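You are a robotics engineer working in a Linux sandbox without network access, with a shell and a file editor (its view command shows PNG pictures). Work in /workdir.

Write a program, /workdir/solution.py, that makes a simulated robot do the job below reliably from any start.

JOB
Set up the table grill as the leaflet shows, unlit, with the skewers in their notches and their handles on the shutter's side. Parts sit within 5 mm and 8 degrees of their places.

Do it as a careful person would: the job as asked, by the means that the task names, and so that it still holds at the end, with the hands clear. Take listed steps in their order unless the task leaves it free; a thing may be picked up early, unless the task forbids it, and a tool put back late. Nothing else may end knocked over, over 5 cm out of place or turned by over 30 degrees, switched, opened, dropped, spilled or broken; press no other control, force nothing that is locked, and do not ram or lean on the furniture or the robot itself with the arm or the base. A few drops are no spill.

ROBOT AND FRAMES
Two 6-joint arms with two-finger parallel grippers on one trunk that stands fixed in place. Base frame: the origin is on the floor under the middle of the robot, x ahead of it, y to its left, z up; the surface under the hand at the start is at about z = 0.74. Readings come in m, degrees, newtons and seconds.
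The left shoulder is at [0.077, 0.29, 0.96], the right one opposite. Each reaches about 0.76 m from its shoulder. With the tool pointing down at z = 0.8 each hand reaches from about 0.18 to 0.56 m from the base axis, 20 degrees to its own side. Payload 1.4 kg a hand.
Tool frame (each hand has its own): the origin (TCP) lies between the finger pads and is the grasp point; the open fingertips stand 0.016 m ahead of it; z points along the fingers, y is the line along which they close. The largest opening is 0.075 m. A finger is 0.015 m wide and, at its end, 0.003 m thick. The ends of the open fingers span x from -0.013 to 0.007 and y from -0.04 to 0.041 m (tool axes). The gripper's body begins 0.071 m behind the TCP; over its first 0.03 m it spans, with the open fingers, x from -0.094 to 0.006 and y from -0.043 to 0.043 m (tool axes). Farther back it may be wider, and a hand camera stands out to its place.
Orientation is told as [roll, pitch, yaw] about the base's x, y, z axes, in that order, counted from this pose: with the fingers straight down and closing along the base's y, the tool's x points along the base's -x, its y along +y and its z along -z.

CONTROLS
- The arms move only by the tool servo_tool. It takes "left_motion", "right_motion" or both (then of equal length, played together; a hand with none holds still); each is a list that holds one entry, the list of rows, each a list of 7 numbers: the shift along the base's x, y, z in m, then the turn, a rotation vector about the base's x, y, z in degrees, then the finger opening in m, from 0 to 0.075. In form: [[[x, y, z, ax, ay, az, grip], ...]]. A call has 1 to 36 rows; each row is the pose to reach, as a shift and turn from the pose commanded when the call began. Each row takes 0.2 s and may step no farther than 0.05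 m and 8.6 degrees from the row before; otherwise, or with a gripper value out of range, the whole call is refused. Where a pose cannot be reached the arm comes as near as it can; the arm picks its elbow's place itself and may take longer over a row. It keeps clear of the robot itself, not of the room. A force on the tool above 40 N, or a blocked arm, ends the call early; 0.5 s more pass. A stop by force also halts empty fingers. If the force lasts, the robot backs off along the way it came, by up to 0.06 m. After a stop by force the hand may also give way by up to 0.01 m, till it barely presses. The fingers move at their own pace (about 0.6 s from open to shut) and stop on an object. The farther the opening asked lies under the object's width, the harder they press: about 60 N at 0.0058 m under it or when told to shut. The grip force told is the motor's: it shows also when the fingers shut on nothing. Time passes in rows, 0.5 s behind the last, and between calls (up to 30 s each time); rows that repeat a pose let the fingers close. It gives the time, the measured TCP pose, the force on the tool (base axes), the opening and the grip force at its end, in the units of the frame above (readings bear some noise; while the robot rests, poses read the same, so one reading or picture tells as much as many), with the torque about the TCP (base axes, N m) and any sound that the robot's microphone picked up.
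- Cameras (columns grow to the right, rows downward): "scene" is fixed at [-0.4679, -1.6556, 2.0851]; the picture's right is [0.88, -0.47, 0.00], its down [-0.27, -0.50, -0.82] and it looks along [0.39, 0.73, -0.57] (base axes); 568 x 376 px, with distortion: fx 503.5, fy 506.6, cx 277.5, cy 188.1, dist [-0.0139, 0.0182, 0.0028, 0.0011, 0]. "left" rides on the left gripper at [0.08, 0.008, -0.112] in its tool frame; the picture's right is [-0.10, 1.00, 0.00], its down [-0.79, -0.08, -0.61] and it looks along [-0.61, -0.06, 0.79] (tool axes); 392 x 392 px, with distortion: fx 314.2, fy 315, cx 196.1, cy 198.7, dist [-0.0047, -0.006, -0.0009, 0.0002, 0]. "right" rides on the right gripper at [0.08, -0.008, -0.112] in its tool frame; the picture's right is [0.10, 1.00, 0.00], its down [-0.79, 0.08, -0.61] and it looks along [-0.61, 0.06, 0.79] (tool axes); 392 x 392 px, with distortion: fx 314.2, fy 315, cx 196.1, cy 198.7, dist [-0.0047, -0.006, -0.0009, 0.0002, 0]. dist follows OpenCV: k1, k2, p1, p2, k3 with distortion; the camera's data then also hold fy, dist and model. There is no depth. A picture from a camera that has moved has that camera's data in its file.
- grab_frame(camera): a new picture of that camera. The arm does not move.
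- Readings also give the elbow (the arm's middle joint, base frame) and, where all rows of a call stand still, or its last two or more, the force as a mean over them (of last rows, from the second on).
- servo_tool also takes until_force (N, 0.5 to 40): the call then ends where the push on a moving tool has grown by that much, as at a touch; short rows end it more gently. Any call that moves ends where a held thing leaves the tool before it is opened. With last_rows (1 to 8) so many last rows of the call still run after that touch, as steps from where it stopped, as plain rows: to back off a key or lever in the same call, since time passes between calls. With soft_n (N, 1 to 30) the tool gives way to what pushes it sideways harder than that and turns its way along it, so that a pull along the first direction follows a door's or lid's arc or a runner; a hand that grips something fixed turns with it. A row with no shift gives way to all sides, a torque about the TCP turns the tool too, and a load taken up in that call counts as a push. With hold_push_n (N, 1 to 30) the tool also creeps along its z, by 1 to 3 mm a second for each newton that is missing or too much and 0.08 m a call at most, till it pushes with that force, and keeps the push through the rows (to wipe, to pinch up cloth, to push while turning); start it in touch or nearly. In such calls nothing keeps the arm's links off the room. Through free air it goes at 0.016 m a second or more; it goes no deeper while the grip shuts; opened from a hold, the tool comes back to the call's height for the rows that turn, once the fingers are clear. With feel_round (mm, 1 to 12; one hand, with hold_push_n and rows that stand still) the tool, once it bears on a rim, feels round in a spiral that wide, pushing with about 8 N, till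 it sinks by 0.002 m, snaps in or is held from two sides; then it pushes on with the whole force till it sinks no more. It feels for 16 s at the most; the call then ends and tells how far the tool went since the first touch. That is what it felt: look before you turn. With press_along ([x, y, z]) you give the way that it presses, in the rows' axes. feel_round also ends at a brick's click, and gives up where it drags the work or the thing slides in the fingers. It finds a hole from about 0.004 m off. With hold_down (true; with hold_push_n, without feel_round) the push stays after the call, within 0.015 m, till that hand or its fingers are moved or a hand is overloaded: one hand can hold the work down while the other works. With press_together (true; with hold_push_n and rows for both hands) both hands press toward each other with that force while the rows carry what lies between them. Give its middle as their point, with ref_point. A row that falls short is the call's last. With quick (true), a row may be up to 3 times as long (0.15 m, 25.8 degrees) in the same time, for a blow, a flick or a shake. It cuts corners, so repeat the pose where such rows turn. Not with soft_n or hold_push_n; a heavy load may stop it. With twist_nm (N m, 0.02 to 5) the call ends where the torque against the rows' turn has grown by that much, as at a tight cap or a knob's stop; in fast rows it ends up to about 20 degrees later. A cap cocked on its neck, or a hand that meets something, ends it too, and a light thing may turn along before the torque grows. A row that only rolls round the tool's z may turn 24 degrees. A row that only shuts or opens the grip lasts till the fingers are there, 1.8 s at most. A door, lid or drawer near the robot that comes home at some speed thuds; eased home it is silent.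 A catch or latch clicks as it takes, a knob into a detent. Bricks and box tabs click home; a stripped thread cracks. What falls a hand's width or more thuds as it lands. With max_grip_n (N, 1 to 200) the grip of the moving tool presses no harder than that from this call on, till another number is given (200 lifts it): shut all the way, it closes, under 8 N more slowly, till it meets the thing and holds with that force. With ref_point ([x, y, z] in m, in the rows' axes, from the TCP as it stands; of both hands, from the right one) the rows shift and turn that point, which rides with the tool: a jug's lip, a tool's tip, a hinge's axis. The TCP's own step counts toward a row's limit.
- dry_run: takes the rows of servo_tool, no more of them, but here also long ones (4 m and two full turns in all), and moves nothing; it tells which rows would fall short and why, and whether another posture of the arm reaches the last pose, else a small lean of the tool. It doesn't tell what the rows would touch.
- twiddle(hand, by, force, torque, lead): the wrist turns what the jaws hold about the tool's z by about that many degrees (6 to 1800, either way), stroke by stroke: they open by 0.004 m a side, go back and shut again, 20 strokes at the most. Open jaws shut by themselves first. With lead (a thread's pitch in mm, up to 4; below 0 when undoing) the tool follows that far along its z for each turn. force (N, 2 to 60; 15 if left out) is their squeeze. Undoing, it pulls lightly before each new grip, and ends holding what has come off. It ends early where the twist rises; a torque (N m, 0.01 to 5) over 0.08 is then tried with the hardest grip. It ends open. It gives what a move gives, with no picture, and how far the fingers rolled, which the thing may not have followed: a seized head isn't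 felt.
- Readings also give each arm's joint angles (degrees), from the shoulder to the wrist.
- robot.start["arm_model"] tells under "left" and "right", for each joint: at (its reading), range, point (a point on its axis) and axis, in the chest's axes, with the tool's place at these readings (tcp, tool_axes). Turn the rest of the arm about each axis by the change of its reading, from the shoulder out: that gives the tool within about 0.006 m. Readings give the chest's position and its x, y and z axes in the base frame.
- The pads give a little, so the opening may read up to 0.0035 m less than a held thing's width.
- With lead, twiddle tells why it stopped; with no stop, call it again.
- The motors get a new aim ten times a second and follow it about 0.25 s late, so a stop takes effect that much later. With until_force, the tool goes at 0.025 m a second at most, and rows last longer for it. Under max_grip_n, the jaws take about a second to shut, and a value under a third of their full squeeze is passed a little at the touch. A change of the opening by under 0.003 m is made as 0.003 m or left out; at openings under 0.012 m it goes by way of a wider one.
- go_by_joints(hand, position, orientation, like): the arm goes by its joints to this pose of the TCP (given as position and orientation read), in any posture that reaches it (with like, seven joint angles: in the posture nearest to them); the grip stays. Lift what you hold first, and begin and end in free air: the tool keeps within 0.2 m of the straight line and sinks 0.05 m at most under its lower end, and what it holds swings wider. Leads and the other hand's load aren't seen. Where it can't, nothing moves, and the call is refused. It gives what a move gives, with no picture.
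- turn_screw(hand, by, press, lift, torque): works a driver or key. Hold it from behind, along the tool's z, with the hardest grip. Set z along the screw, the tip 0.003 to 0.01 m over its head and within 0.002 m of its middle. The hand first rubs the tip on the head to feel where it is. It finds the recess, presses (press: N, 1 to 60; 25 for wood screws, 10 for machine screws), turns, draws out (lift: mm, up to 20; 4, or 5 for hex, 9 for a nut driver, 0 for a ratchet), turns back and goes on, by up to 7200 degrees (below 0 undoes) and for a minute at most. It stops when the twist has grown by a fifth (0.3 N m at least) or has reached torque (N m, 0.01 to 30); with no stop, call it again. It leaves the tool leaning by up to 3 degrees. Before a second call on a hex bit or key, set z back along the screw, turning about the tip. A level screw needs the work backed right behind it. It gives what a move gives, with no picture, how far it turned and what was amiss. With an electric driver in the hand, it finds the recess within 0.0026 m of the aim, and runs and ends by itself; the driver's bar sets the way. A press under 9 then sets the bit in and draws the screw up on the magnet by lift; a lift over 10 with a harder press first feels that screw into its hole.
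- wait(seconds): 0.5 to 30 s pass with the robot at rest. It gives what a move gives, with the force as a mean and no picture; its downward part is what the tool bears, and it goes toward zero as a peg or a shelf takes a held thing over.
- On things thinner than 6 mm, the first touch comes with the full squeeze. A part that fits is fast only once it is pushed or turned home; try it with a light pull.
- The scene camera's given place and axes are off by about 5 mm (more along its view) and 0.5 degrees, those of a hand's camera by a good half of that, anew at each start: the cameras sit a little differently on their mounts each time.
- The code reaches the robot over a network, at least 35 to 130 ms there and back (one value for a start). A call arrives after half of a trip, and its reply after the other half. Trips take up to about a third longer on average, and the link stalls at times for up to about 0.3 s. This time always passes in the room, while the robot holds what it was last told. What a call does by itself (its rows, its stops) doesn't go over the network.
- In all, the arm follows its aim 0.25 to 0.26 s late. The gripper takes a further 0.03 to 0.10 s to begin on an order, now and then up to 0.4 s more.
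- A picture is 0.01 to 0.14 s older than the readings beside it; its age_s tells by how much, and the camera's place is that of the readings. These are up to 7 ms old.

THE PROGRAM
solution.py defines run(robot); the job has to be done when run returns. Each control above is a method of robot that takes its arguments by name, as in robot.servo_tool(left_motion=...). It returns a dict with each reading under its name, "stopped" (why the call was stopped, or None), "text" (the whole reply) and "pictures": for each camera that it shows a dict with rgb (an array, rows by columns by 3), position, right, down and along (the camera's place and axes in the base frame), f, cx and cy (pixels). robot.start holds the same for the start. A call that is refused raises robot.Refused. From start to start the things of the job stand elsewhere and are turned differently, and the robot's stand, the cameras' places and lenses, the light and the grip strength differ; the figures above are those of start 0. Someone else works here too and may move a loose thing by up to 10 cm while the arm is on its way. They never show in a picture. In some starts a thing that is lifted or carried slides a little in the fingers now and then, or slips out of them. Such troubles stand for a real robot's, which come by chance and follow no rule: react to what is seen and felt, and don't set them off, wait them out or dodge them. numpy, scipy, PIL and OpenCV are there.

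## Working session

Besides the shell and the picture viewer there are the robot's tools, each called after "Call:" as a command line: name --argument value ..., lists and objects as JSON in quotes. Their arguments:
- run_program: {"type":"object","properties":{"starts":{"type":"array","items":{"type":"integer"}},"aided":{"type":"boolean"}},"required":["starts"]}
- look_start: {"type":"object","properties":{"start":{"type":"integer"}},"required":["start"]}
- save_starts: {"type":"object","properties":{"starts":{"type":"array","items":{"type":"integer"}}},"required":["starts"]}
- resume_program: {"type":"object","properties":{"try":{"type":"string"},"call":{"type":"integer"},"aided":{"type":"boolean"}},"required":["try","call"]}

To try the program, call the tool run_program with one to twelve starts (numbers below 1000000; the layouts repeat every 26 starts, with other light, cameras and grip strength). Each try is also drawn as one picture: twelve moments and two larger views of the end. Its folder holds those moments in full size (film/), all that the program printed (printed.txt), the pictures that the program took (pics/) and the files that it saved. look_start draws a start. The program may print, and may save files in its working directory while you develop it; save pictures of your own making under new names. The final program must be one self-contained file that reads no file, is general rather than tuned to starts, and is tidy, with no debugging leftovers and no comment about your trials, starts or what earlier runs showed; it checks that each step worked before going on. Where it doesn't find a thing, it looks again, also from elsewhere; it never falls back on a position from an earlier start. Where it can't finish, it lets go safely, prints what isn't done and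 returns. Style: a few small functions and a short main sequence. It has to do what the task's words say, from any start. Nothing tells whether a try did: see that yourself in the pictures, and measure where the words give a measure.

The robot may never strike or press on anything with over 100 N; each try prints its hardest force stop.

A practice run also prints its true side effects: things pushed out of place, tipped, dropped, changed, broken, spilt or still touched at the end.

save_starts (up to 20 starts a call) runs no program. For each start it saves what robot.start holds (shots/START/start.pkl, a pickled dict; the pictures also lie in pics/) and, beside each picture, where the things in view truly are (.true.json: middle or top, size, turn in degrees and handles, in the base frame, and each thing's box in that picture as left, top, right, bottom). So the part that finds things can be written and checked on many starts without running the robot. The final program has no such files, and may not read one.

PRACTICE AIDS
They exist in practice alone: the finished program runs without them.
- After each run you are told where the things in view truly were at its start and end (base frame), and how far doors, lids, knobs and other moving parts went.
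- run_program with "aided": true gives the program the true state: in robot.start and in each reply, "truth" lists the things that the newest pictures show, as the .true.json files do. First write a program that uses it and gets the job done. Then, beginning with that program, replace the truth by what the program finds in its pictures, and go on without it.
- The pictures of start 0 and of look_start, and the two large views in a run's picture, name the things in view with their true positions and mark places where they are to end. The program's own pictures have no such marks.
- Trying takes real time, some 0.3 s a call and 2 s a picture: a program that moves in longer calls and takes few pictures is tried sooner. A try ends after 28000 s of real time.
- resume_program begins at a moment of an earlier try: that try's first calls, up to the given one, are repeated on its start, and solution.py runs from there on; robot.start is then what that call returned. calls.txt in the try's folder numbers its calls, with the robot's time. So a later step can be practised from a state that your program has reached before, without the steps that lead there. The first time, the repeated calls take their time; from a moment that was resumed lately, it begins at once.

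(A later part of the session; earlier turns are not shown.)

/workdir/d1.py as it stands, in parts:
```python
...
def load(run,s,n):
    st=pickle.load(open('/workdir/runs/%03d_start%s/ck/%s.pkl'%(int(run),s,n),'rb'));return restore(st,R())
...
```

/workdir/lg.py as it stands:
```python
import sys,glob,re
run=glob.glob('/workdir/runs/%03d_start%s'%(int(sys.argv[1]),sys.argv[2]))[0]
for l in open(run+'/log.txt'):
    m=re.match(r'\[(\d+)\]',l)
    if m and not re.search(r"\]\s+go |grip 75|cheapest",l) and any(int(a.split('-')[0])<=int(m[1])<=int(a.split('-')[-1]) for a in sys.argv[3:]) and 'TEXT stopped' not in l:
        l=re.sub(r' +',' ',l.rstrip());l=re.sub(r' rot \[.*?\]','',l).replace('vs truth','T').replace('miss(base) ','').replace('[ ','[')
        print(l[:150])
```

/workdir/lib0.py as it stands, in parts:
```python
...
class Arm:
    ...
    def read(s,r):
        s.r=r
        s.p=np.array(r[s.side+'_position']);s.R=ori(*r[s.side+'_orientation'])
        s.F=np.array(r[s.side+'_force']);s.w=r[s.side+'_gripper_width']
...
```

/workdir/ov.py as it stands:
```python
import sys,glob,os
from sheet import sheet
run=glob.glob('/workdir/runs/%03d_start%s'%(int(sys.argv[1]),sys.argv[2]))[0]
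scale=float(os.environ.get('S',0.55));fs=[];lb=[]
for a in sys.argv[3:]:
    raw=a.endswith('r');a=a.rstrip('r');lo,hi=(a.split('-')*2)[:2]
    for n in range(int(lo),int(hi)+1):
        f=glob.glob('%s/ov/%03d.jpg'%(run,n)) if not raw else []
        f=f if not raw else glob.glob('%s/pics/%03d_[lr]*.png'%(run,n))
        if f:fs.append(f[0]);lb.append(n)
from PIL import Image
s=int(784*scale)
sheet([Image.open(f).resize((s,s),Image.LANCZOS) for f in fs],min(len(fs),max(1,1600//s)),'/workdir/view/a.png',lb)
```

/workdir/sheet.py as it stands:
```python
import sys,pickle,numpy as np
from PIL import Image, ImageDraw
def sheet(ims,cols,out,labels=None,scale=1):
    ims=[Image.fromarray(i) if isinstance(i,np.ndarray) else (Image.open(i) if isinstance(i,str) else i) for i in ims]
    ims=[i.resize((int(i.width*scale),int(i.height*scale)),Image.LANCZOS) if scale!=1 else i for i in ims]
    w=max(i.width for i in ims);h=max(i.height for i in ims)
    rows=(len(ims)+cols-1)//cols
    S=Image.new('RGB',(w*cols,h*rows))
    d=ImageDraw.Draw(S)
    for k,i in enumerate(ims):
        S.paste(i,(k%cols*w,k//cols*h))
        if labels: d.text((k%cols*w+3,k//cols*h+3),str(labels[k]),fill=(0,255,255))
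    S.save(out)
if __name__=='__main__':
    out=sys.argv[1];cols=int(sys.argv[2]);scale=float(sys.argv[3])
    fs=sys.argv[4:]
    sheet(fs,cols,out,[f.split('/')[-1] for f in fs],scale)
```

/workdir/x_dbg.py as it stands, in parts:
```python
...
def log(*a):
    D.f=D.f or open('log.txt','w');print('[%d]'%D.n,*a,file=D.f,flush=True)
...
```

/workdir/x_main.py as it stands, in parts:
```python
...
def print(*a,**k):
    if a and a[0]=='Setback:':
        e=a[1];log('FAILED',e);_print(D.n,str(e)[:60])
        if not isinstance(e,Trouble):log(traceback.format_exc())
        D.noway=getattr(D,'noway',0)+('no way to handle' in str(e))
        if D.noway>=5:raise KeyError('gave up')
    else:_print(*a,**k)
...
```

View /workdir/view/a.png

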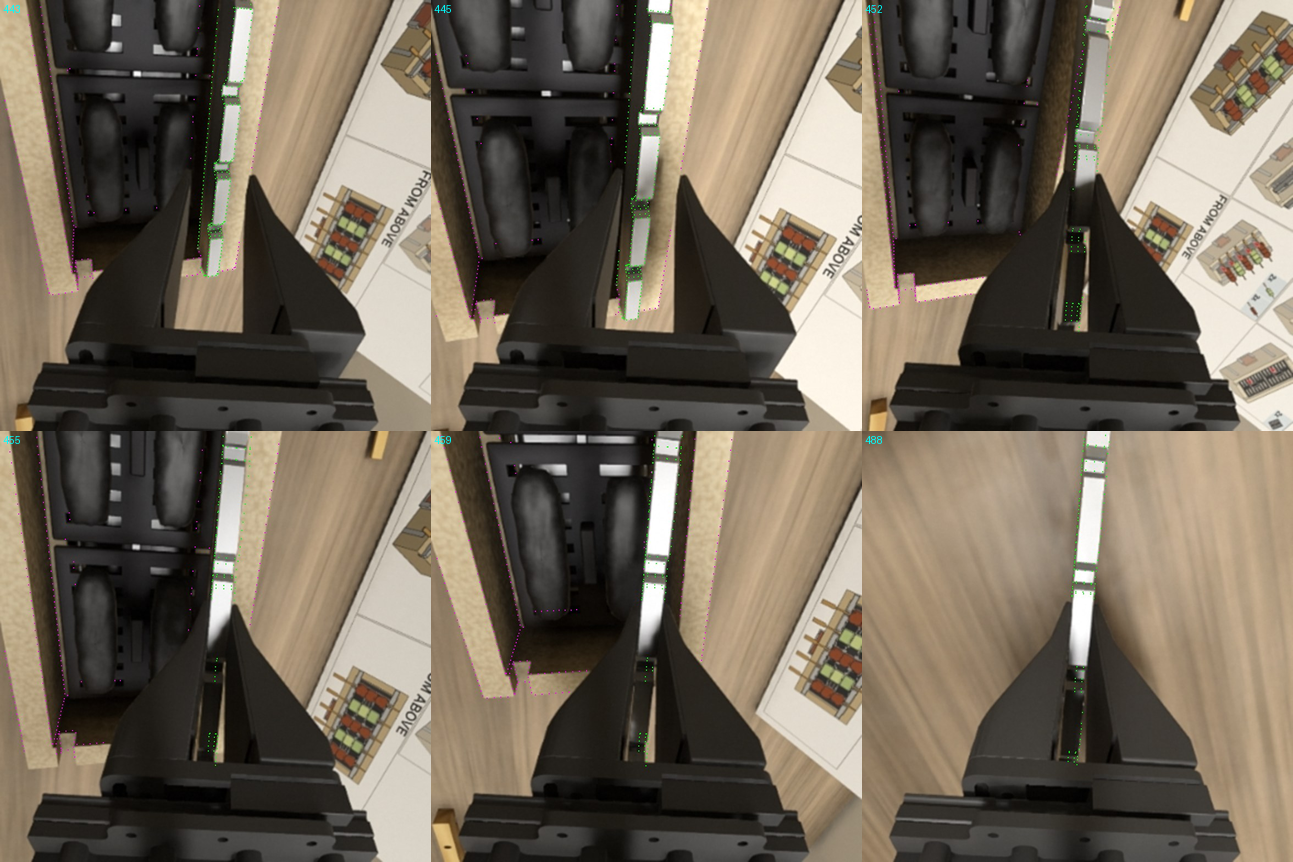

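```bash
cd /workdir && python lg.py 29 216 560-1129 | grep -E "RAKE|pushed|FAILED|CHECK|PLACED|barred|slide|TROUBLE" | cut -c1-190 | head -90; echo; python lg.py 29 231 760-887 | grep -E "RAKE|pushed|FAILED|CHECK|PLACED|inspect|release|grip 0|END" | cut -c1-170 | tail -42
```

```text
[565] pushed [44. 27.7 0. ] to (786.3 137.7 739.9|-0.0 -0.1 -77.9) rail [1.8 -4. -99.9]
[568] pushed -> (759.7 120.8 740.0|-0.0 -0.1 -83.4) err [-1.1 -2.8 1. ] tilt 0 rail (21.2 0.1 28.6|180.0 -0.2 0.4)
[575] pushed [45.2 25.7 0. ] to (785.7 135.6 740.0|-0.0 -0.1 -80.5) rail [6.1 1.4 -99.8]
[578] pushed -> (759.2 120.7 739.9|0.0 -0.1 -83.8) err [-1. -2.9 0.8] tilt 0 rail (21.2 0.2 28.5|180.0 -0.2 0.3)
[585] pushed [45.4 25.3 0. ] to (785.4 135.3 740.0|0.0 -0.1 -81.0) rail [6.3 1.4 -99.8]
[588] pushed -> (759.4 121.5 739.9|0.0 -0.2 -79.8) err [-1.6 -3.8 0.9] tilt 0 rail (21.2 0.2 28.5|-180.0 0.2 -0.3)
[595] pushed [43.5 28.4 0. ] to (784.5 137.9 740.0|0.0 -0.2 -76.9) rail [6. -1.9 -99.8]
[598] pushed -> (759.3 120.7 740.0|-0.0 -0.2 -82.3) err [-0.8 -2.5 0.9] tilt 0 rail (21.3 0.2 28.4|-179.9 0.2 -0.2)
[605] pushed [44.7 26.5 0. ] to (785.1 136.0 740.0|-0.0 -0.2 -79.4) rail [5.5 1.1 -99.8]
[608] pushed -> (761.4 121.0 740.0|0.0 -0.2 -82.6) err [-1.5 -0.8 0.8] tilt 0 rail (21.3 0.2 28.4|-179.8 0.2 -0.2)
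[615] pushed [44.9 26.2 0.1] to (787.3 136.1 740.0|0.0 -0.2 -79.8) rail [5. -2.4 -99.8]
[618] pushed -> (760.7 121.1 740.0|0.0 -0.3 -82.0) err [-1.5 -1.5 0.8] tilt 0 rail (21.3 0.2 28.4|-179.7 0.2 -0.1)
[625] pushed [44.6 26.8 0.1] to (786.3 136.5 740.0|0.0 -0.3 -79.1) rail [1.2 -3.8 -99.9]
[628] pushed -> (758.0 120.6 739.9|0.1 -0.3 -83.7) err [-0.9 -3.3 0.8] tilt 0 rail (21.3 0.2 28.4|-179.7 0.2 -0.1)
[635] pushed [45.4 25.4 0.1] to (784.2 135.3 740.0|0.1 -0.3 -80.9) rail [6.3 -1.7 -99.8]
[638] pushed -> (759.5 122.6 740.0|0.1 -0.3 -82.5) err [-2.9 -2.3 0.9] tilt 0 rail (21.3 0.1 28.4|-179.6 0.2 -0.1)
[645] pushed [44.8 26.4 0.1] to (785.3 137.8 740.0|0.1 -0.3 -79.6) rail [5.2 1.5 -99.9]
[648] pushed -> (759.7 126.2 740.0|0.1 -0.3 -82.0) err [-6.4 -2.5 0.9] tilt 0 rail (21.4 0.1 28.4|-179.6 0.2 -0.1)
[655] pushed [44.6 26.7 0.2] to (785.4 141.6 740.1|0.1 -0.3 -79.2) rail [1.5 -3.9 -99.9]
[658] pushed -> (758.1 121.5 740.0|0.2 -0.3 -83.4) err [-1.6 -2.8 0.9] tilt 0 rail (21.4 0.1 28.4|-179.5 0.2 -0.1)
[665] pushed [45.3 25.6 0.2] to (784.2 136.2 740.1|0.2 -0.3 -80.6) rail [5.2 1.4 -99.9]
[668] pushed -> (758.6 121.8 740.0|0.2 -0.3 -82.7) err [-1.9 -2.4 0.9] tilt 0 rail (21.4 0.1 28.4|-179.5 0.2 -0.0)
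[684] FAILED the rail is not where it was
[729] CHECKPOINT 7 cpu 379 wall 2376
[736] slide short [6.4 24.6 0. ] [-3.9 -14.1 8.8]
[737] slide short [6.4 22.8 0. ] [-3.4 -17.9 11. ]
[738] slide short [6.4 21.5 0. ] [1.2 -17.3 13.6]
[739] slide short [5.9 19.9 0. ] [-6.5 -21.8 13.7]
[740] slide short [6.2 18.3 0. ] [-2.3 -21.4 16.7]
[741] slide short [6.8 17.1 0. ] [-3.1 -24.9 16.4]
[742] slide short [6.9 15.6 0. ] [-1.4 -23.3 19.3]
[754] slide short [6.6 25.3 0. ] [-5. -15.2 7.6]
[755] slide short [6.6 23.9 0. ] [3.6 -13.4 12.6]
[756] slide short [6.2 21.9 0. ] [3.5 -14.1 13.2]
[757] slide short [6.1 20.5 0. ] [-4.9 -21. 12.1]
[758] slide short [6.2 18.8 0. ] [-4.1 -22.9 14.7]
[759] slide short [6.6 17.4 0. ] [5.7 -18.5 18.4]
[760] slide short [6.8 16.3 0. ] [-3.2 -23.1 18.1]
[772] slide short [7. 25.1 0. ] [-1.7 -14. 8.7]
[773] slide short [7.2 23.6 0. ] [-5.2 -17.2 7.3]
[774] slide short [7. 21.9 0. ] [2.5 -15.4 14.4]
[775] slide short [6.7 20.9 0. ] [-4.2 -22. 12.4]
[776] slide short [6.8 19.7 0. ] [4.4 -17.1 16.9]
[777] slide short [7.2 17.9 0. ] [5.8 -18.3 17.4]
[778] slide short [7.7 16.4 0. ] [-1.6 -23. 16.6]
[790] slide short [6.7 24.3 0. ] [-4.2 -13.4 7.6]
[791] slide short [6.9 22.5 0. ] [2.6 -12.4 13.6]
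[792] slide short [6.8 20.7 0. ] [-4.7 -17.9 11.8]
[793] slide short [6.3 19.3 0. ] [3.1 -16. 15.8]
[794] slide short [6.2 17.2 0. ] [-3.4 -21.1 14.7]
[795] slide short [6.9 16.1 0. ] [-4. -21.9 16.2]
[796] slide short [7.1 14.7 0. ] [4.6 -18.5 20.7]
[808] slide short [14.9 20.5 0. ] [-8.2 -13.5 9.6]
[809] slide short [14.3 20. 0. ] [-12.2 -15.6 10.2]
[810] slide short [13.1 18.9 0. ] [-10.2 -14.1 13. ]
[811] slide short [13.6 18. 0. ] [-2. -10.9 18. ]
[812] slide short [14.2 16.7 0. ] [-0.7 -13.1 19.4]
[813] slide short [14.2 16.5 0. ] [-1.5 -13.8 22.1]
[814] slide short [14.6 15.3 0. ] [-0.7 -16.3 25.4]
[819] barred 0 strain 10
[819] RAKE goals (741.5 317.3 740.0|0.0 0.0 -19.0) (756.8 330.7 740.0|-0.0 0.0 -163.9) (736.5 336.7 740.0|-0.0 0.0 -152.3)
[830] RAKE chicken (757.5 122.6 740.0|0.0 0.0 -82.2) left 0.015625 2.2261226 (21.4 0.0 28.0|0.0 175.0 0.0)
[837] pushed [44.7 26.5 0. ] to (783.3 137.8 740.0|0.0 0.0 -79.4) rail [-6. -2.9 99.8]
[840] pushed -> (781.3 133.0 740.0|0.1 0.1 -73.7) err [-1.1 -2.7 1.3] tilt 0 rail (22.5 0.2 25.7|-0.2 -175.4 -0.1)
[847] pushed [28.7 23.4 0. ] to (792.2 141.9 740.0|0.1 0.1 -83.1) rail [-14.5 5.5 98.8]
[850] pushed -> (792.7 142.0 740.0|0.0 0.0 -92.1) err [-4.9 -4.5 1.4] tilt 0 rail (22.5 0.2 25.6|-0.4 -175.3 -0.4)
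[850] FAILED no way to handle the rail
[907] CHECKPOINT 7 cpu 438 wall 2958
[914] slide short [21.4 -4.7 0. ] [-15.5 -3.6 5.7]
[915] slide short [20.3 -3.9 0. ] [-5.5 4.4 8.2]
[916] slide short [19.2 -3.1 0. ] [-15. 1.3 4.6]
[917] slide short [18.6 -1.8 0. ] [-9.5 6.3 7.5]
[918] slide short [18.1 -1.3 0. ] [-6.7 8.7 9. ]
[919] slide short [17.8 -0.1 0. ] [-18.8 6. 4.8]
[920] slide short [17.1 0.5 0. ] [-19. 7.1 5.3]
[932] slide short [16.2 19.8 0. ] [-7.7 -12.3 8.5]
[933] slide short [15.4 18.7 0. ] [-12. -13.4 9. ]
[934] slide short [14.9 17.8 0. ] [-2.8 -9.7 15.1]
[935] slide short [15. 17.1 0. ] [-10.3 -15.1 14.4]
[936] slide short [15.4 16.3 0. ] [-10.3 -16. 17.2]
[937] slide short [15.8 15.5 0. ] [-1.6 -13.8 22.1]
[938] slide short [16.1 14.7 0. ] [-5.4 -16.9 23.2]
[950] slide short [21.9 -5.5 0. ] [-16. -2.4 5.2]
[951] slide short [20.6 -4.7 0. ] [-15.5 -0.7 4.6]
[952] slide short [20.1 -4.1 0. ] [-7.1 4.9 8.7]
[953] slide short [19.6 -2.8 0. ] [-17.3 3. 3.5]
[954] slide short [18.7 -1.9 0. ] [-9.3 7.3 6.5]
[955] slide short [18. -0.8 0. ] [-18.5 7.6 4.5]
[956] slide short [17.9 -0.2 0. ] [-14.5 11. 5.6]
[968] slide short [21.3 -4.6 0. ] [-14.8 -1.6 3.2]

[761] inspect leek 0.87 (-3.3 -0.3 1.0|2.3 -0.2 0.3)
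[761] inspected leek 0.87/0.69/0.65/0.68/0.89 err [-0.3 -0.3 1. ] tilt 0 TRUE [1.1 -3. -0.1] yaw 0 tilt 0
[761] PLACED leek (-3.3 -0.3 1.0|2.3 -0.2 0.3) True
[761] CHECKPOINT 1 cpu 462 wall 2420
[773] grip 0.0 -> 25.5
[775] release (0.0 -0.0 3.1|-0.0 0.0 -0.0) opening 37
[782] before release TRUE [60.4 -155.9 -94.9] yaw -83 tilt 2
[785] PLACED chicken (0.0 0.0 0.0|0.0 -0.0 -0.0) False
[785] CHECKPOINT 1 cpu 472 wall 2478
[797] grip 0.0 -> 25.8
[799] FAILED stopped in row 7 (right hand): the held thing left the tool; the commanded pose is now the measured one
[838] CHECKPOINT 1 cpu 486 wall 2587
[850] grip 0.0 -> 25.8
[853] release (0.0 0.0 1.0|-0.0 -0.0 0.0) opening 37
[863] release (-0.1 -0.0 6.6|0.0 -8.0 -0.0) opening 37
[871] before release TRUE [0.9 -1.3 5.1] yaw 0 tilt 173
[876] inspect chicken 0.84 (-1.9 0.6 -0.0|2.7 -0.1 -0.0)
[878] inspect chicken 0.80 (-1.8 -1.2 0.3|3.3 0.0 -1.2)
[878] inspected chicken 0.80/0.71/0.73/0.70/0.86/0.86 err [-0.4 -0.1 0.2] tilt 180 TRUE [1.8 -1.7 0.1] yaw -1 tilt 180
[878] PLACED chicken (-1.8 -1.2 0.3|3.3 0.0 -1.2) True
[887] END pan [-0.5 1.2 -0.5] yaw 0 tilt 0
[887] END grate [-2.5 2. 0. ] yaw 0 tilt 0
[887] END grate [1.4 0.5 0. ] yaw 0 tilt 0
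[887] END charcoal [-0.6 1.5 0.2] yaw 3 tilt 0
[887] END charcoal [0.4 0.6 0.2] yaw 4 tilt 0
[887] END charcoal [1.3 2.4 0.2] yaw -6 tilt 0
[887] END charcoal [-0.2 0.2 0.2] yaw 0 tilt 0
[887] END shutter [-0.8 1.4 -0.1] yaw 0 tilt 0
[887] END rail [1.5 0.6 0.4] yaw 0 tilt 0
[887] END rail [1.2 0.4 0.4] yaw 0 tilt 0
[887] END chicken [0.5 -0.2 0.1] yaw 0 tilt 0
[887] END leek [0.9 0.2 -0.1] yaw 0 tilt 0
[887] END chicken [1.6 1.6 0.1] yaw 0 tilt 0
[887] END leek [1.1 -3. -0.1] yaw 0 tilt 0
[887] END chicken [1.8 -1.7 0.1] yaw -1 tilt 180
```

```bash
cd /workdir && python lg.py 29 216 500-580 | grep -v "loc . \(grill\|platter\)" | cut -c1-190 | tail -62; python ov.py 29 216 560 568 570
```

```text
[525] grip 0.0 -> 16.0
[526] move [-22.4 5.2 -1.5] F [-15.1 -2.2 3.4]
[526] slide short [22.4 -5.2 0. ] [-15.1 -2.2 3.4]
[527] move [-31.6 6.8 -1.5] F [-6. 2.9 8.2]
[527] slide short [20.9 -4.3 0. ] [-6. 2.9 8.2]
[528] move [-41.5 7.9 -1.6] F [-15.7 3.3 3.6]
[528] slide short [20.1 -3.2 0. ] [-15.7 3.3 3.6]
[529] move [-52.1 8.6 -2.1] F [-10.1 7.2 5.6]
[529] slide short [19.8 -2.2 0. ] [-10.1 7.2 5.6]
[530] move [-62.6 9. -2.6] F [-17.8 5.3 4.9]
[530] slide short [19.3 -1.3 0. ] [-17.8 5.3 4.9]
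[531] move [-72.8 9. -1.9] F [-18.9 6. 3.6]
[531] slide short [18.5 -0.6 0. ] [-18.9 6. 3.6]
[532] move [-83.5 8.6 -2.2] F [-18.1 8.7 3.1]
[532] slide short [18.2 0.2 0. ] [-18.1 8.7 3.1]
[533] move [-4.9 5.8 1.8] F [2.2 4.4 2.1]
[534] grip 32.0 -> 31.7
[535] move [4. -1. -0.4] F [-1.3 -1.4 -1.8]
[537] barred 0 strain 10
[537] RAKE goals (765.2 263.9 739.9|-0.0 -0.0 -5.8) (750.6 310.4 739.9|-0.0 -0.0 -14.4) (740.1 319.4 739.9|-0.0 -0.0 3.4)
[538] grip 25.0 -> 24.9
[541] loc l rail 0.91*/0.91 261 moved (0.4 1.4 0.0|0.9 0.1 0.3) T [-44.7 -6.9 0.2] tilt 0
[541] loc l rail 0.80*/0.73 231 moved (-0.7 0.8 -0.2|0.2 0.0 -0.3) T [-0.7 -2. 0. ] tilt 0
[542] move [0.1 2.5 0.2] F [-3.9 4.4 0.7]
[543] loc l rail 0.89*/0.88 278 moved (0.3 0.3 0.1|0.2 0.1 0.0) T [-44.3 -7.2 0.3] tilt 0
[544] move [2.3 1.1 -0.7] F [-2.5 2.8 0.5]
[545] move [0.1 0.3 0.4] F [-1.6 1.9 0.6]
[546] move [0.7 -0.4 0.8] F [-0.1 -0.2 1.1]
[547] grip 0.0 -> 8.7
[548] move [-0.1 0.6 -4.2] F [0. 0.3 -4.2]
[548] RAKE chicken (762.0 120.8 739.9|-0.0 -0.0 -81.8) left 0.0 0.6932271 (-22.9 0.0 29.8|180.0 -0.0 0.0)
[550] loc l rail 0.75*/0.75/0.77 146 moved (-1.8 -0.2 1.2|-0.0 0.4 0.2) T [-1.1 -4.7 -41.5] tilt 87
[551] move [1.4 -0.3 -2.3] F [-3.6 0.6 -2.9]
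[552] move [1.6 -0.9 -0.5] F [-1. 0.8 -1.9]
[553] move [-0.2 -0.3 1. ] F [1.5 -0.8 -2.4]
[554] move [-0.8 -0.7 -1.7] F [2.3 -0.1 -3.4]
[555] move [-0.1 -1.4 5.9] F [-5.1 1.3 -1.8]
[555] pushed [44.5 26.9 0. ] to (787.6 136.3 739.9|-0.0 -0.0 -79.0) rail [4. -3.1 -99.9]
[556] move [0.4 -0.5 -5.2] F [2.8 -0.9 -5.5]
[558] loc l chicken 0.85 193 moved (-3.0 0.9 -0.1|-0.0 -0.0 1.2) T [-1.8 -2.9 1. ] tilt 0
[558] pushed -> (760.9 121.7 739.9|-0.0 -0.1 -80.8) err [-1.8 -2.9 1. ] tilt 0 rail (21.2 0.1 28.8|180.0 -0.2 0.6)
[560] loc l rail 0.72*/0.72/0.72 147 moved (-0.0 -0.0 0.3|-0.0 -0.1 -0.1) T [1.4 -4.2 -42. ] tilt 89
[561] move [1.4 -0.5 -4.2] F [2.4 -0.3 -5.5]
[562] move [0.5 -0.7 3.4] F [1.4 0.6 -2.4]
[563] move [-1. -0.1 -0.8] F [-1.7 0.4 -2.3]
[564] move [-0.6 -0.5 0.1] F [-0.3 -0.4 -2.7]
[565] move [1.8 0.8 5. ] F [-5.2 0.4 -2.4]
[565] pushed [44. 27.7 0. ] to (786.3 137.7 739.9|-0.0 -0.1 -77.9) rail [1.8 -4. -99.9]
[566] move [-0.4 -0.9 -4.2] F [4.9 -0.6 -6.9]
[568] loc l chicken 0.80 199 moved (-0.7 13.2 0.2|0.1 -0.0 6.6) T [-1.1 -2.8 1. ] tilt 0
[568] pushed -> (759.7 120.8 740.0|-0.0 -0.1 -83.4) err [-1.1 -2.8 1. ] tilt 0 rail (21.2 0.1 28.6|180.0 -0.2 0.4)
[570] loc l rail 0.78*/0.78/0.76 147 moved (0.0 -0.0 0.1|0.0 -0.1 0.0) T [-3.3 -3.2 -43.3] tilt 90
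[571] move [1.7 -1.4 -3.6] F [4. -0.7 -4.6]
[572] move [-0.6 1. 4.4] F [-0.9 -0.1 -3.2]
[573] move [-0.7 0.1 -2. ] F [-2.4 0.1 -2.2]
[574] move [0.8 -0.3 0.3] F [-1.7 1.1 -3.4]
[575] move [0.9 -1.1 4.3] F [-6.6 -0.3 -2.4]
[575] pushed [45.2 25.7 0. ] to (785.7 135.6 740.0|-0.0 -0.1 -80.5) rail [6.1 1.4 -99.8]
[576] move [0.9 0.3 -3.4] F [1.9 0.3 -5.3]
[578] loc l chicken 0.80 239 moved (0.7 7.8 -0.1|0.0 -0.0 2.7) T [-1. -2.9 0.8] tilt 0
[578] pushed -> (759.2 120.7 739.9|0.0 -0.1 -83.8) err [-1. -2.9 0.8] tilt 0 rail (21.2 0.2 28.5|180.0 -0.2 0.3)
[580] loc l rail 0.75*/0.75/0.75 147 moved (0.0 -0.0 0.0|0.1 -0.0 0.0) T [-5.1 -2.4 -43.4] tilt 90
```

View /workdir/view/a.png

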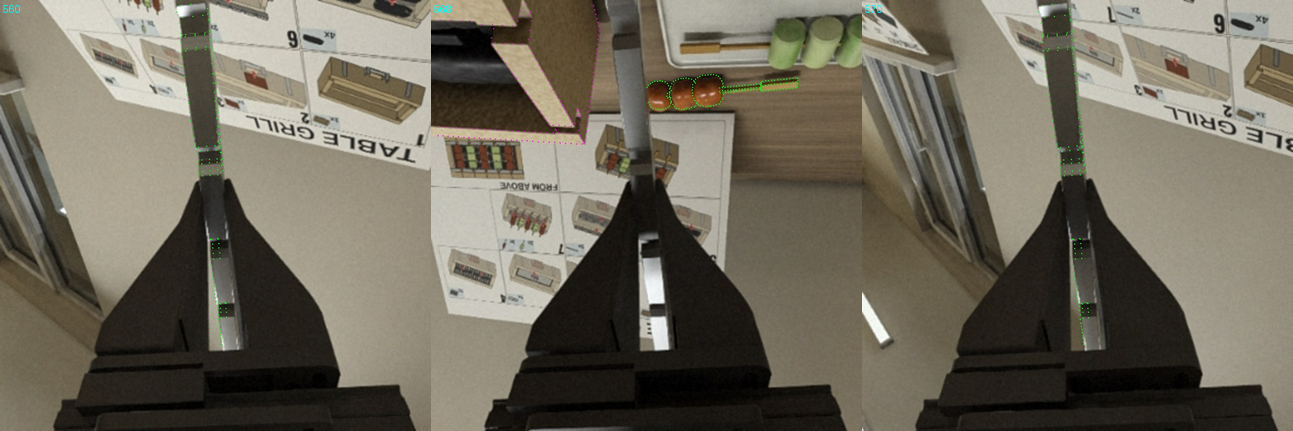

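```bash
cd /workdir && grep -h -E "  ends|things" runs/029_start216/log.txt | cut -c1-150; for s in 216 224 231 209 219 223; do echo == $s; grep -E "loc . rail" runs/029_start$s/log.txt | head -4 | cut -c1-140; done; grep -E "loc . rail" runs/029_start216/log.txt | awk -F'[][]' '$2>250 && $2<545' | cut -c1-140; sed -n '/^def detect/,/^def grill_guesses/p' src/e_find.py
```

```text
[46]   ends 1 (-22.0 -0.4 0.2|-0.1 -0.0 -0.3) [ 51.  54.  80.  89. 143. 144. 147.  94.  89.  75.  67.]
[48]   ends 0 (0.2 -0.9 0.1|-0.1 -0.1 -0.1) [ 77.  89. 101. 114. 127. 138. 136. 108. 100.  86.  76.]
[48] things Counter({'charcoal': 4, 'chicken': 3, 'grate': 2, 'rail': 2, 'leek': 2, 'leaflet': 1, 'pan': 1, 'platter': 1, 'holder': 1, 'shutter': 1}) 
[299]   ends 0 (-0.7 0.6 -0.0|-0.4 0.1 -0.3) [ 59.  67.  91. 100. 142. 145. 145. 110.  99.  83.  76.]
[301]   ends 1 (23.3 -1.3 -0.0|-0.3 -0.1 -0.5) [ 90.  53.  60.  70.  79.  83. 105.  55.  55.  49.  59.]
[301] things Counter({'charcoal': 4, 'chicken': 3, 'grate': 2, 'rail': 2, 'leek': 2, 'leaflet': 1, 'pan': 1, 'shutter': 1, 'platter': 1, 'holder': 1})
[727]   ends 1 (-21.0 0.5 0.1|0.1 -0.0 -0.1) [ 75.  81.  95. 110. 164. 167. 171. 116. 109.  88.  82.]
[729]   ends -1 (22.9 0.1 0.0|-0.1 0.0 -0.1) [ 70.  73.  96. 102. 151. 146. 151.  96.  93.  81.  75.]
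[729] things Counter({'charcoal': 4, 'chicken': 3, 'grate': 2, 'rail': 2, 'leek': 2, 'leaflet': 1, 'pan': 1, 'shutter': 1, 'platter': 1, 'holder': 1})
[904]   ends 0 (2.0 -1.8 0.1|-0.4 -0.0 -0.2) [ -2.   9.  25.  25.  62. 157.  62.  61. 102.  90.  80.]
[907]   ends 0 (-1.1 1.2 0.1|-0.0 0.0 -0.2) [ 35.  36.  96.  96. 156. 158. 150. 105.  91.  77.  70.]
[907] things Counter({'charcoal': 4, 'chicken': 3, 'grate': 2, 'rail': 2, 'leek': 2, 'leaflet': 1, 'pan': 1, 'shutter': 1, 'platter': 1, 'holder': 1})
== 216
[44]   loc l rail 0.88 412 moved (-0.7 0.9 -0.3|0.1 0.1 1.1) vs truth [-1.1  0.6  0. ] tilt 0
[46]   loc l rail 0.82 409 moved (-0.2 2.4 -0.2|-0.0 0.1 -1.2) vs truth [-0.4  1.2 -0. ] tilt 0
[54]   loc l rail 0.78*/0.79 200 moved (0.8 -0.6 -0.1|-0.4 -0.1 -0.2) vs truth [-0.9  0.3 -0.1] tilt 0
[54]   loc l rail 0.87*/0.87 159 moved (0.4 -0.1 -0.1|-0.4 -0.0 -0.0) vs truth [-0.3  1.  -0.1] tilt 0
== 224
[45]   loc r rail 0.78 414 moved (-1.0 0.2 0.7|-0.1 0.1 0.8) vs truth [ 0.2 -0.7  0.1] tilt 0
[48]   loc r rail 0.89 374 moved (0.3 -0.6 0.2|-0.3 -0.1 1.0) vs truth [ 0.8 -2.   0.1] tilt 0
[214]   loc r rail 0.80*/0.81 134 moved (2.1 -2.6 0.8|-0.5 -0.2 -0.1) vs truth [ 0.3 -0.7  0.2] tilt 0
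[274]   loc r rail 0.83 433 moved (0.2 -0.8 0.4|-0.1 -0.1 0.8) vs truth [ 0.1 -2.6  0.1] tilt 0
== 231
[44]   loc l rail 0.89 386 moved (-3.0 1.4 -0.8|0.4 -0.1 0.2) vs truth [-5.3  1.8  3.6] tilt 0
[47]   loc l rail 0.90 352 moved (-2.4 1.1 0.1|-0.6 -0.0 2.0) vs truth [-1.6  2.6  2.5] tilt 0
[52]   loc l rail 0.80*/0.81 78 moved (0.8 -0.6 0.3|-0.3 -0.1 -0.1) vs truth [-1.6 -0.3  2.4] tilt 0
[52]   loc l rail 0.74*/0.74 220 moved (0.2 -1.4 0.1|-0.3 -0.3 -0.3) vs truth [-0.7  0.   1.9] tilt 0
== 209
[36]   loc l rail 0.78 464 moved (1.6 -0.9 0.1|-0.3 -0.0 0.5) vs truth [-1.3 -2.6  0. ] tilt 0
[39]   loc l rail 0.86 463 moved (1.3 -2.6 0.2|0.3 0.1 1.0) vs truth [ 0.6 -1.   0.1] tilt 0
[177]   loc l rail 0.82*/0.83 148 moved (-1.3 0.4 0.6|0.3 0.1 -0.2) vs truth [ 2.  -2.2  0.1] tilt 0
[256]   loc l rail 0.83*/0.82 116 moved (-4.4 1.3 -0.3|-0.1 0.3 -0.0) vs truth [-1.1 -4.   0.1] tilt 0
== 219
[42]   loc l rail 0.91 429 moved (-1.7 -0.5 1.1|-0.8 -0.1 0.9) vs truth [ 0.6 -4.2  0.3] tilt 0
[45]   loc l rail 0.89 410 moved (0.7 0.4 0.6|-0.2 -0.1 -0.5) vs truth [ 1.1 -3.9  0.3] tilt 0
[135]   loc r rail 0.76*/0.76 223 moved (0.2 0.6 -1.0|0.1 -0.3 -0.2) vs truth [ 0.4 -3.5  0.3] tilt 0
[135]   loc r rail 0.78*/0.75 107 moved (-0.1 0.3 -0.1|0.0 -0.0 0.0) vs truth [ 0.7 -3.5  0.3] tilt 0
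== 223
[38]   loc l rail 0.83 458 moved (1.2 -2.2 0.1|-0.4 -0.1 -1.1) vs truth [-0.6 -1.7  0.1] tilt 0
[40]   loc l rail 0.69 454 moved (2.2 0.1 0.3|0.1 0.2 0.3) vs truth [ 0.6 -0.9  0.1] tilt 0
[231]   loc l rail 0.80*/0.83 160 moved (0.4 0.6 0.4|0.2 -0.1 0.0) vs truth [-1.8 -0.5 -0. ] tilt 0
[231]   loc l rail 0.77*/0.78 245 moved (0.2 0.2 0.1|0.5 -0.1 0.1) vs truth [-1.3 -0.3 -0. ] tilt 0
[296]   loc r rail 0.85 325 moved (-0.6 -0.5 0.7|-0.3 -0.0 1.4) vs truth [ 0.2 -1.3 -0. ] tilt 0
[299]   loc r rail 0.69 367 moved (0.3 1.3 0.5|0.5 -0.0 2.1) vs truth [ 1.3 -0.1 -0. ] tilt 0
[301]   loc r rail 0.66 432 moved (-0.0 -0.9 0.0|-0.1 0.0 -0.6) vs truth [-42.1  12.9   0.1] tilt 0
[420]   loc r rail 0.81*/0.82 110 moved (-0.6 -0.0 -0.1|0.1 0.1 0.1) vs truth [-0.1 -1.1  0. ] tilt 0
[420]   loc r rail 0.68*/0.68 59 moved (0.0 -0.0 0.0|-0.0 0.0 0.0) vs truth [-42.1  12.9   0.1] tilt 0
[541]   loc l rail 0.91*/0.91 261 moved (0.4 1.4 0.0|0.9 0.1 0.3) vs truth [-44.7  -6.9   0.2] tilt 0
[541]   loc l rail 0.80*/0.73 231 moved (-0.7 0.8 -0.2|0.2 0.0 -0.3) vs truth [-0.7 -2.   0. ] tilt 0
[543]   loc l rail 0.89*/0.88 278 moved (0.3 0.3 0.1|0.2 0.1 0.0) vs truth [-44.3  -7.2   0.3] tilt 0
def detect(shots, site, wanted, screens, extent=WORK_PLACE):
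    """The likeliest poses of the wanted things (a list of kinds) on the table, each with its kind and score."""
    found = []
    for kind in filter(wanted.count, PATTERNS):
        height, patches = PATTERNS[kind]
        maps, seen = from_above(shots, site, extent, height * MM, screens, lambda shot: shot.colours)
        angles = np.zeros(1) if kind == 'leaflet' else np.arange(0, 360 if kind in SKEWERS else 180, 3) * DEG
        if kind == 'leaflet':
            maps[..., :int((0.14 - WORK_PLACE[2]) / CELL)] = 0  # it stands behind the grill
        for score, pose in matches(maps, patches, site, extent, angles, 30):
            points = apply(pose, SHAPES[kind].skin * (0.8, 0.5, 1))
            taken = [(k, p) for k, p, _ in found if k != 'platter' or kind not in SKEWERS]
            if score > 0.3 and [k for k, *_ in found].count(kind) < wanted.count(kind) and not any(
                    covers(*other, points) > 0.15 for other in taken):
                found.append((kind, pose, score))
    return found


def covers(kind, pose, points):
    """The share of the points that lie over a thing; a leaflet's picture reaches far behind it."""
    bounds = SHAPES[kind].bounds[:2] + (((-0.05, 0.05), (0, 0.4)) if kind == 'leaflet' else 0)
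    local = apply(inv(pose), points)[:, :2]
    return np.mean(((local > bounds[:, 0]) & (local < bounds[:, 1])).all(1))
```

```bash
cd /workdir && python lg.py 29 216 296-302 | cut -c1-150 | grep -E "rail|grill|ends"; python ov.py 29 216 299 301 904
```

```text
[296] loc r rail 0.85 325 moved (-0.6 -0.5 0.7|-0.3 -0.0 1.4) T [0.2 -1.3 -0. ] tilt 0
[299] loc r grill 0.92*/0.91 440 moved (-0.5 -0.3 -1.3|-0.2 0.1 0.1) T [3.6 -13.9 0.1]
[299] ends 0 (-0.7 0.6 -0.0|-0.4 0.1 -0.3) [59. 67. 91. 100. 142. 145. 145. 110. 99. 83. 76.]
[299] loc r rail 0.69 367 moved (0.3 1.3 0.5|0.5 -0.0 2.1) T [1.3 -0.1 -0. ] tilt 0
[301] loc r grill 0.90*/0.90 522 moved (-0.1 0.4 0.7|0.1 -0.0 0.0) T [3.6 -13.9 0. ]
[301] ends 1 (23.3 -1.3 -0.0|-0.3 -0.1 -0.5) [90. 53. 60. 70. 79. 83. 105. 55. 55. 49. 59.]
[301] loc r rail 0.66 432 moved (-0.0 -0.9 0.0|-0.1 0.0 -0.6) T [-42.1 12.9 0.1] tilt 0
[301] things Counter({'charcoal': 4, 'chicken': 3, 'grate': 2, 'rail': 2, 'leek': 2, 'leaflet': 1, 'pan': 1, 'shutter': 1, 'platter': 1, 'holder': 1})
```

View /workdir/view/a.png

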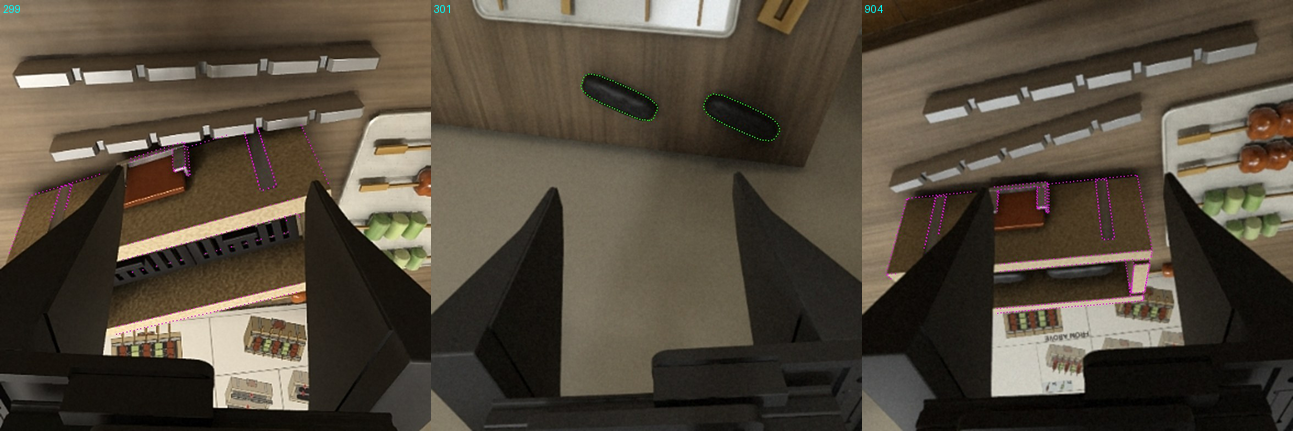

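```bash
cd /workdir && export OMP_NUM_THREADS=1 && cat > sl5.py <<'E'
import pickle,sys,numpy as np
np.set_printoptions(precision=0,suppress=True,linewidth=200)
for s in sys.argv[1:]:
    rec=pickle.load(open('runs/029_start%s/rec.pkl'%s,'rb'));log=open('runs/029_start%s/log.txt'%s).read().split('\n')
    sl=sorted({int(l[1:l.index(']')]) for l in log if 'slide short' in l});groups=[[sl[0]]]
    for n in sl[1:]:
        groups[-1].append(n) if n-groups[-1][-1]<3 else groups.append([n])
    def G(ns):
        for n in ns:
            for t in rec[n-1][1].get('truth',[]) if 'camera' in rec[n-1][0] else []:
                if t['name']=='clay table grill':return np.r_[np.array(t['centre'][:2])*1000,t['yaw']]
    print(s)
    for g in groups:
        a,r=rec[g[0]-1];side='left' if 'left_motion' in a else 'right';b,e=G(range(g[0],0,-1)),G(range(g[-1],len(rec)));r2=rec[g[-1]-1][1];r0=rec[g[0]-2][1]
        p=np.array(r0[side+'_position'])*1000
        print(g[0],len(g),side,'grill',b,'moved',e-b,'pinch',p[:2]-b[:2],'asked',np.array(a[side+'_motion'][0][-1][:3])*1000,'ori',np.array(r0[side+'_orientation']),'q',np.array(r0[side+'_joint angles'])[[1,3]],'F',np.array(r2[side+'_force']))
E
python sl5.py 216 224 231 209 219 223; for d in runs/0[12]*_start*; do n=${d##*start}; if [ $((n%26)) = 8 ]; then echo $d $(tail -3 $d/printed.txt | tr '\n' ' ' | cut -c1-200); fi; done
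```

```text
216
82 3 right grill [611. -37. -90.] moved [-22.  -5. -14.] pinch [  -0. -123.] asked [-55.  -4.  -2.] ori [  1. -31.   3.] q [54. 59.] F [11.  6. -2.]
121 7 right grill [ 589.  -42. -104.] moved [-43.  -5.  30.] pinch [-34.  85.] asked [-69. -38.  -2.] ori [ -2. -43.  81.] q [63. 45.] F [-13.   5.  -3.]
453 7 left grill [546. -47. -74.] moved [ 33.  10. -23.] pinch [-34. 121.] asked [105.  11.  -2.] ori [  3. -38.  14.] q [42. 84.] F [-26.   1.  26.]
472 7 right grill [579. -37. -97.] moved [0. 0. 0.] pinch [-43.  82.] asked [26. -8.  0.] ori [ -2. -43.  87.] q [60. 50.] F [-7.  8.  8.]
490 7 right grill [579. -37. -97.] moved [0. 0. 0.] pinch [-52.   6.] asked [ 5. 30.  1.] ori [ -2. -33.  87.] q [54. 58.] F [  4. -20.  21.]
508 7 right grill [579. -37. -97.] moved [0. 0. 0.] pinch [-43.  83.] asked [ 28. -10.   0.] ori [ -3. -43.  88.] q [60. 50.] F [-7. 11.  7.]
526 7 right grill [579. -37. -97.] moved [0. 0. 0.] pinch [-43.  82.] asked [ 28. -10.   0.] ori [ -3. -43.  88.] q [60. 50.] F [-18.   9.   3.]
736 7 right grill [579. -37. -97.] moved [0. 0. 0.] pinch [-51.   4.] asked [ 4. 31.  1.] ori [ -2. -33.  87.] q [54. 58.] F [ -1. -23.  19.]
754 7 right grill [579. -37. -97.] moved [ 0.  1. -1.] pinch [-52.   5.] asked [ 4. 30.  1.] ori [ -1. -33.  86.] q [54. 57.] F [ -3. -23.  18.]
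772 7 right grill [579. -36. -98.] moved [0. 0. 0.] pinch [-52.   6.] asked [ 5. 30.  0.] ori [ -2. -33.  86.] q [54. 59.] F [ -2. -23.  17.]
790 7 right grill [579. -36. -98.] moved [0. 0. 0.] pinch [-52.   6.] asked [ 5. 30.  0.] ori [ -2. -33.  87.] q [53. 59.] F [  5. -18.  21.]
808 7 right grill [579. -36. -98.] moved [0. 1. 0.] pinch [-52.   4.] asked [14. 25.  0.] ori [ -1. -33.  86.] q [54. 59.] F [ -1. -16.  25.]
914 7 right grill [579. -35. -98.] moved [0. 0. 0.] pinch [-41.  83.] asked [27. -9.  0.] ori [ -3. -43.  87.] q [60. 49.] F [-19.   7.   5.]
932 7 right grill [579. -35. -98.] moved [0. 0. 0.] pinch [-51.   5.] asked [15. 24.  1.] ori [ -2. -33.  86.] q [54. 58.] F [ -5. -17.  23.]
950 7 right grill [579. -35. -98.] moved [1. 0. 0.] pinch [-41.  83.] asked [ 28. -10.   0.] ori [ -3. -43.  87.] q [60. 49.] F [-14.  11.   6.]
968 7 right grill [580. -35. -98.] moved [0. 0. 0.] pinch [-42.  84.] asked [ 27. -10.   0.] ori [ -3. -43.  86.] q [61. 49.] F [-8. 11.  6.]
986 7 right grill [580. -35. -98.] moved [0. 0. 0.] pinch [-52.   6.] asked [15. 24.  0.] ori [ -2. -33.  86.] q [54. 58.] F [ -7. -17.  24.]
224
58 4 left grill [611. -37. -90.] moved [-36.   9.  26.] pinch [  1. 108.] asked [-91.   1.  -4.] ori [ -4. -36.   5.] q [58. 51.] F [ 3. -4. -2.]
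231
83 3 left grill [611.  63. -90.] moved [-38.   5.  22.] pinch [-112.   67.] asked [0. 0. 0.] ori [  3. -37. -71.] q [34. 98.] F [ 5. 10.  5.]
209
48 7 left grill [510.  63. -90.] moved [-17. -11.  12.] pinch [-54.   2.] asked [-10. -27.   1.] ori [ -2. -12. -88.] q [48. 67.] F [-10.  10.  -3.]
219
167 4 left grill [510.  63. -90.] moved [-9. -7. -6.] pinch [   0. -130.] asked [-32. -17.   0.] ori [ -4. -32.   1.] q [61. 45.] F [16.  3.  0.]
212 4 left grill [501.  56. -96.] moved [-19.   7.  11.] pinch [-46.  77.] asked [-39. -11.  -0.] ori [  2.  -2. -96.] q [41. 81.] F [11.  8.  0.]
223
50 7 left grill [511. -37. -90.] moved [-17.   9.   8.] pinch [-55.  75.] asked [-28.   4.  -0.] ori [ -1. -13. -90.] q [50. 64.] F [ 2. -2.  0.]
runs/010_start8 -7.55233444] MISS [ 7.53882816 1.07644521 -2.45956962 -0.14935118 1.40229536 -0.88972343] None [ 0. -25. 95. 84. 0. 0.] 0.99
runs/011_start8
runs/017_start8 self.reading = shift(*reply[self.side + '_position']) @ DOWN ~~~~~^^^^^^^^^^^^^^^^^^^^^^^^^ KeyError: 'left_position'
runs/022_start60 730 no way to handle the chicken left 1 carries 22 14 seen; char 10.5, char 3.1, char 3.3, chic 227.7 -83/0, leek 3.7
runs/024_start86 163 no way to handle the pan left 14 carries 4 15 seen; char 100.9, char 104.0, char 306.5 65/0, char 326.7 -85/0, chic 207.2 -90/0, chic 208.1 -81/0, chic 226.3 -90/0, grat 184.9 9/0, grat 241.0, lee
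runs/025_start112 Not in place: charcoal, charcoal, charcoal, charcoal, rail, rail, chicken, leek, chicken, leek, chicken left 11 carries 14 15 seen; char 100.7, char 103.8, char 12.1 5/75, char 307.5 65/0, chic 206.4
runs/025_start86 285 no way to handle the charcoal left 9 carries 9 15 seen; char 100.9, char 104.0, char 3.2, char 4.1, chic 207.2 -90/0, chic 208.1 -81/0, chic 226.3 -90/0, leek 237.7 85/0, leek 251.3 -90/0, rail 14
runs/026_start138 929 no way to handle the chicken left 2 carries 25 14 seen; char 3.1, char 3.1, char 3.3, char 5.3, chic 315.2 43/0, leek 172.2 -67/0
runs/029_start216 850 no way to handle the rail left 3 carries 16 15 seen; char 2.5 -6/0, char 3.6, chic 200.1 -82/0, chic 258.3 -82/0, leek 257.8 -82/0
```

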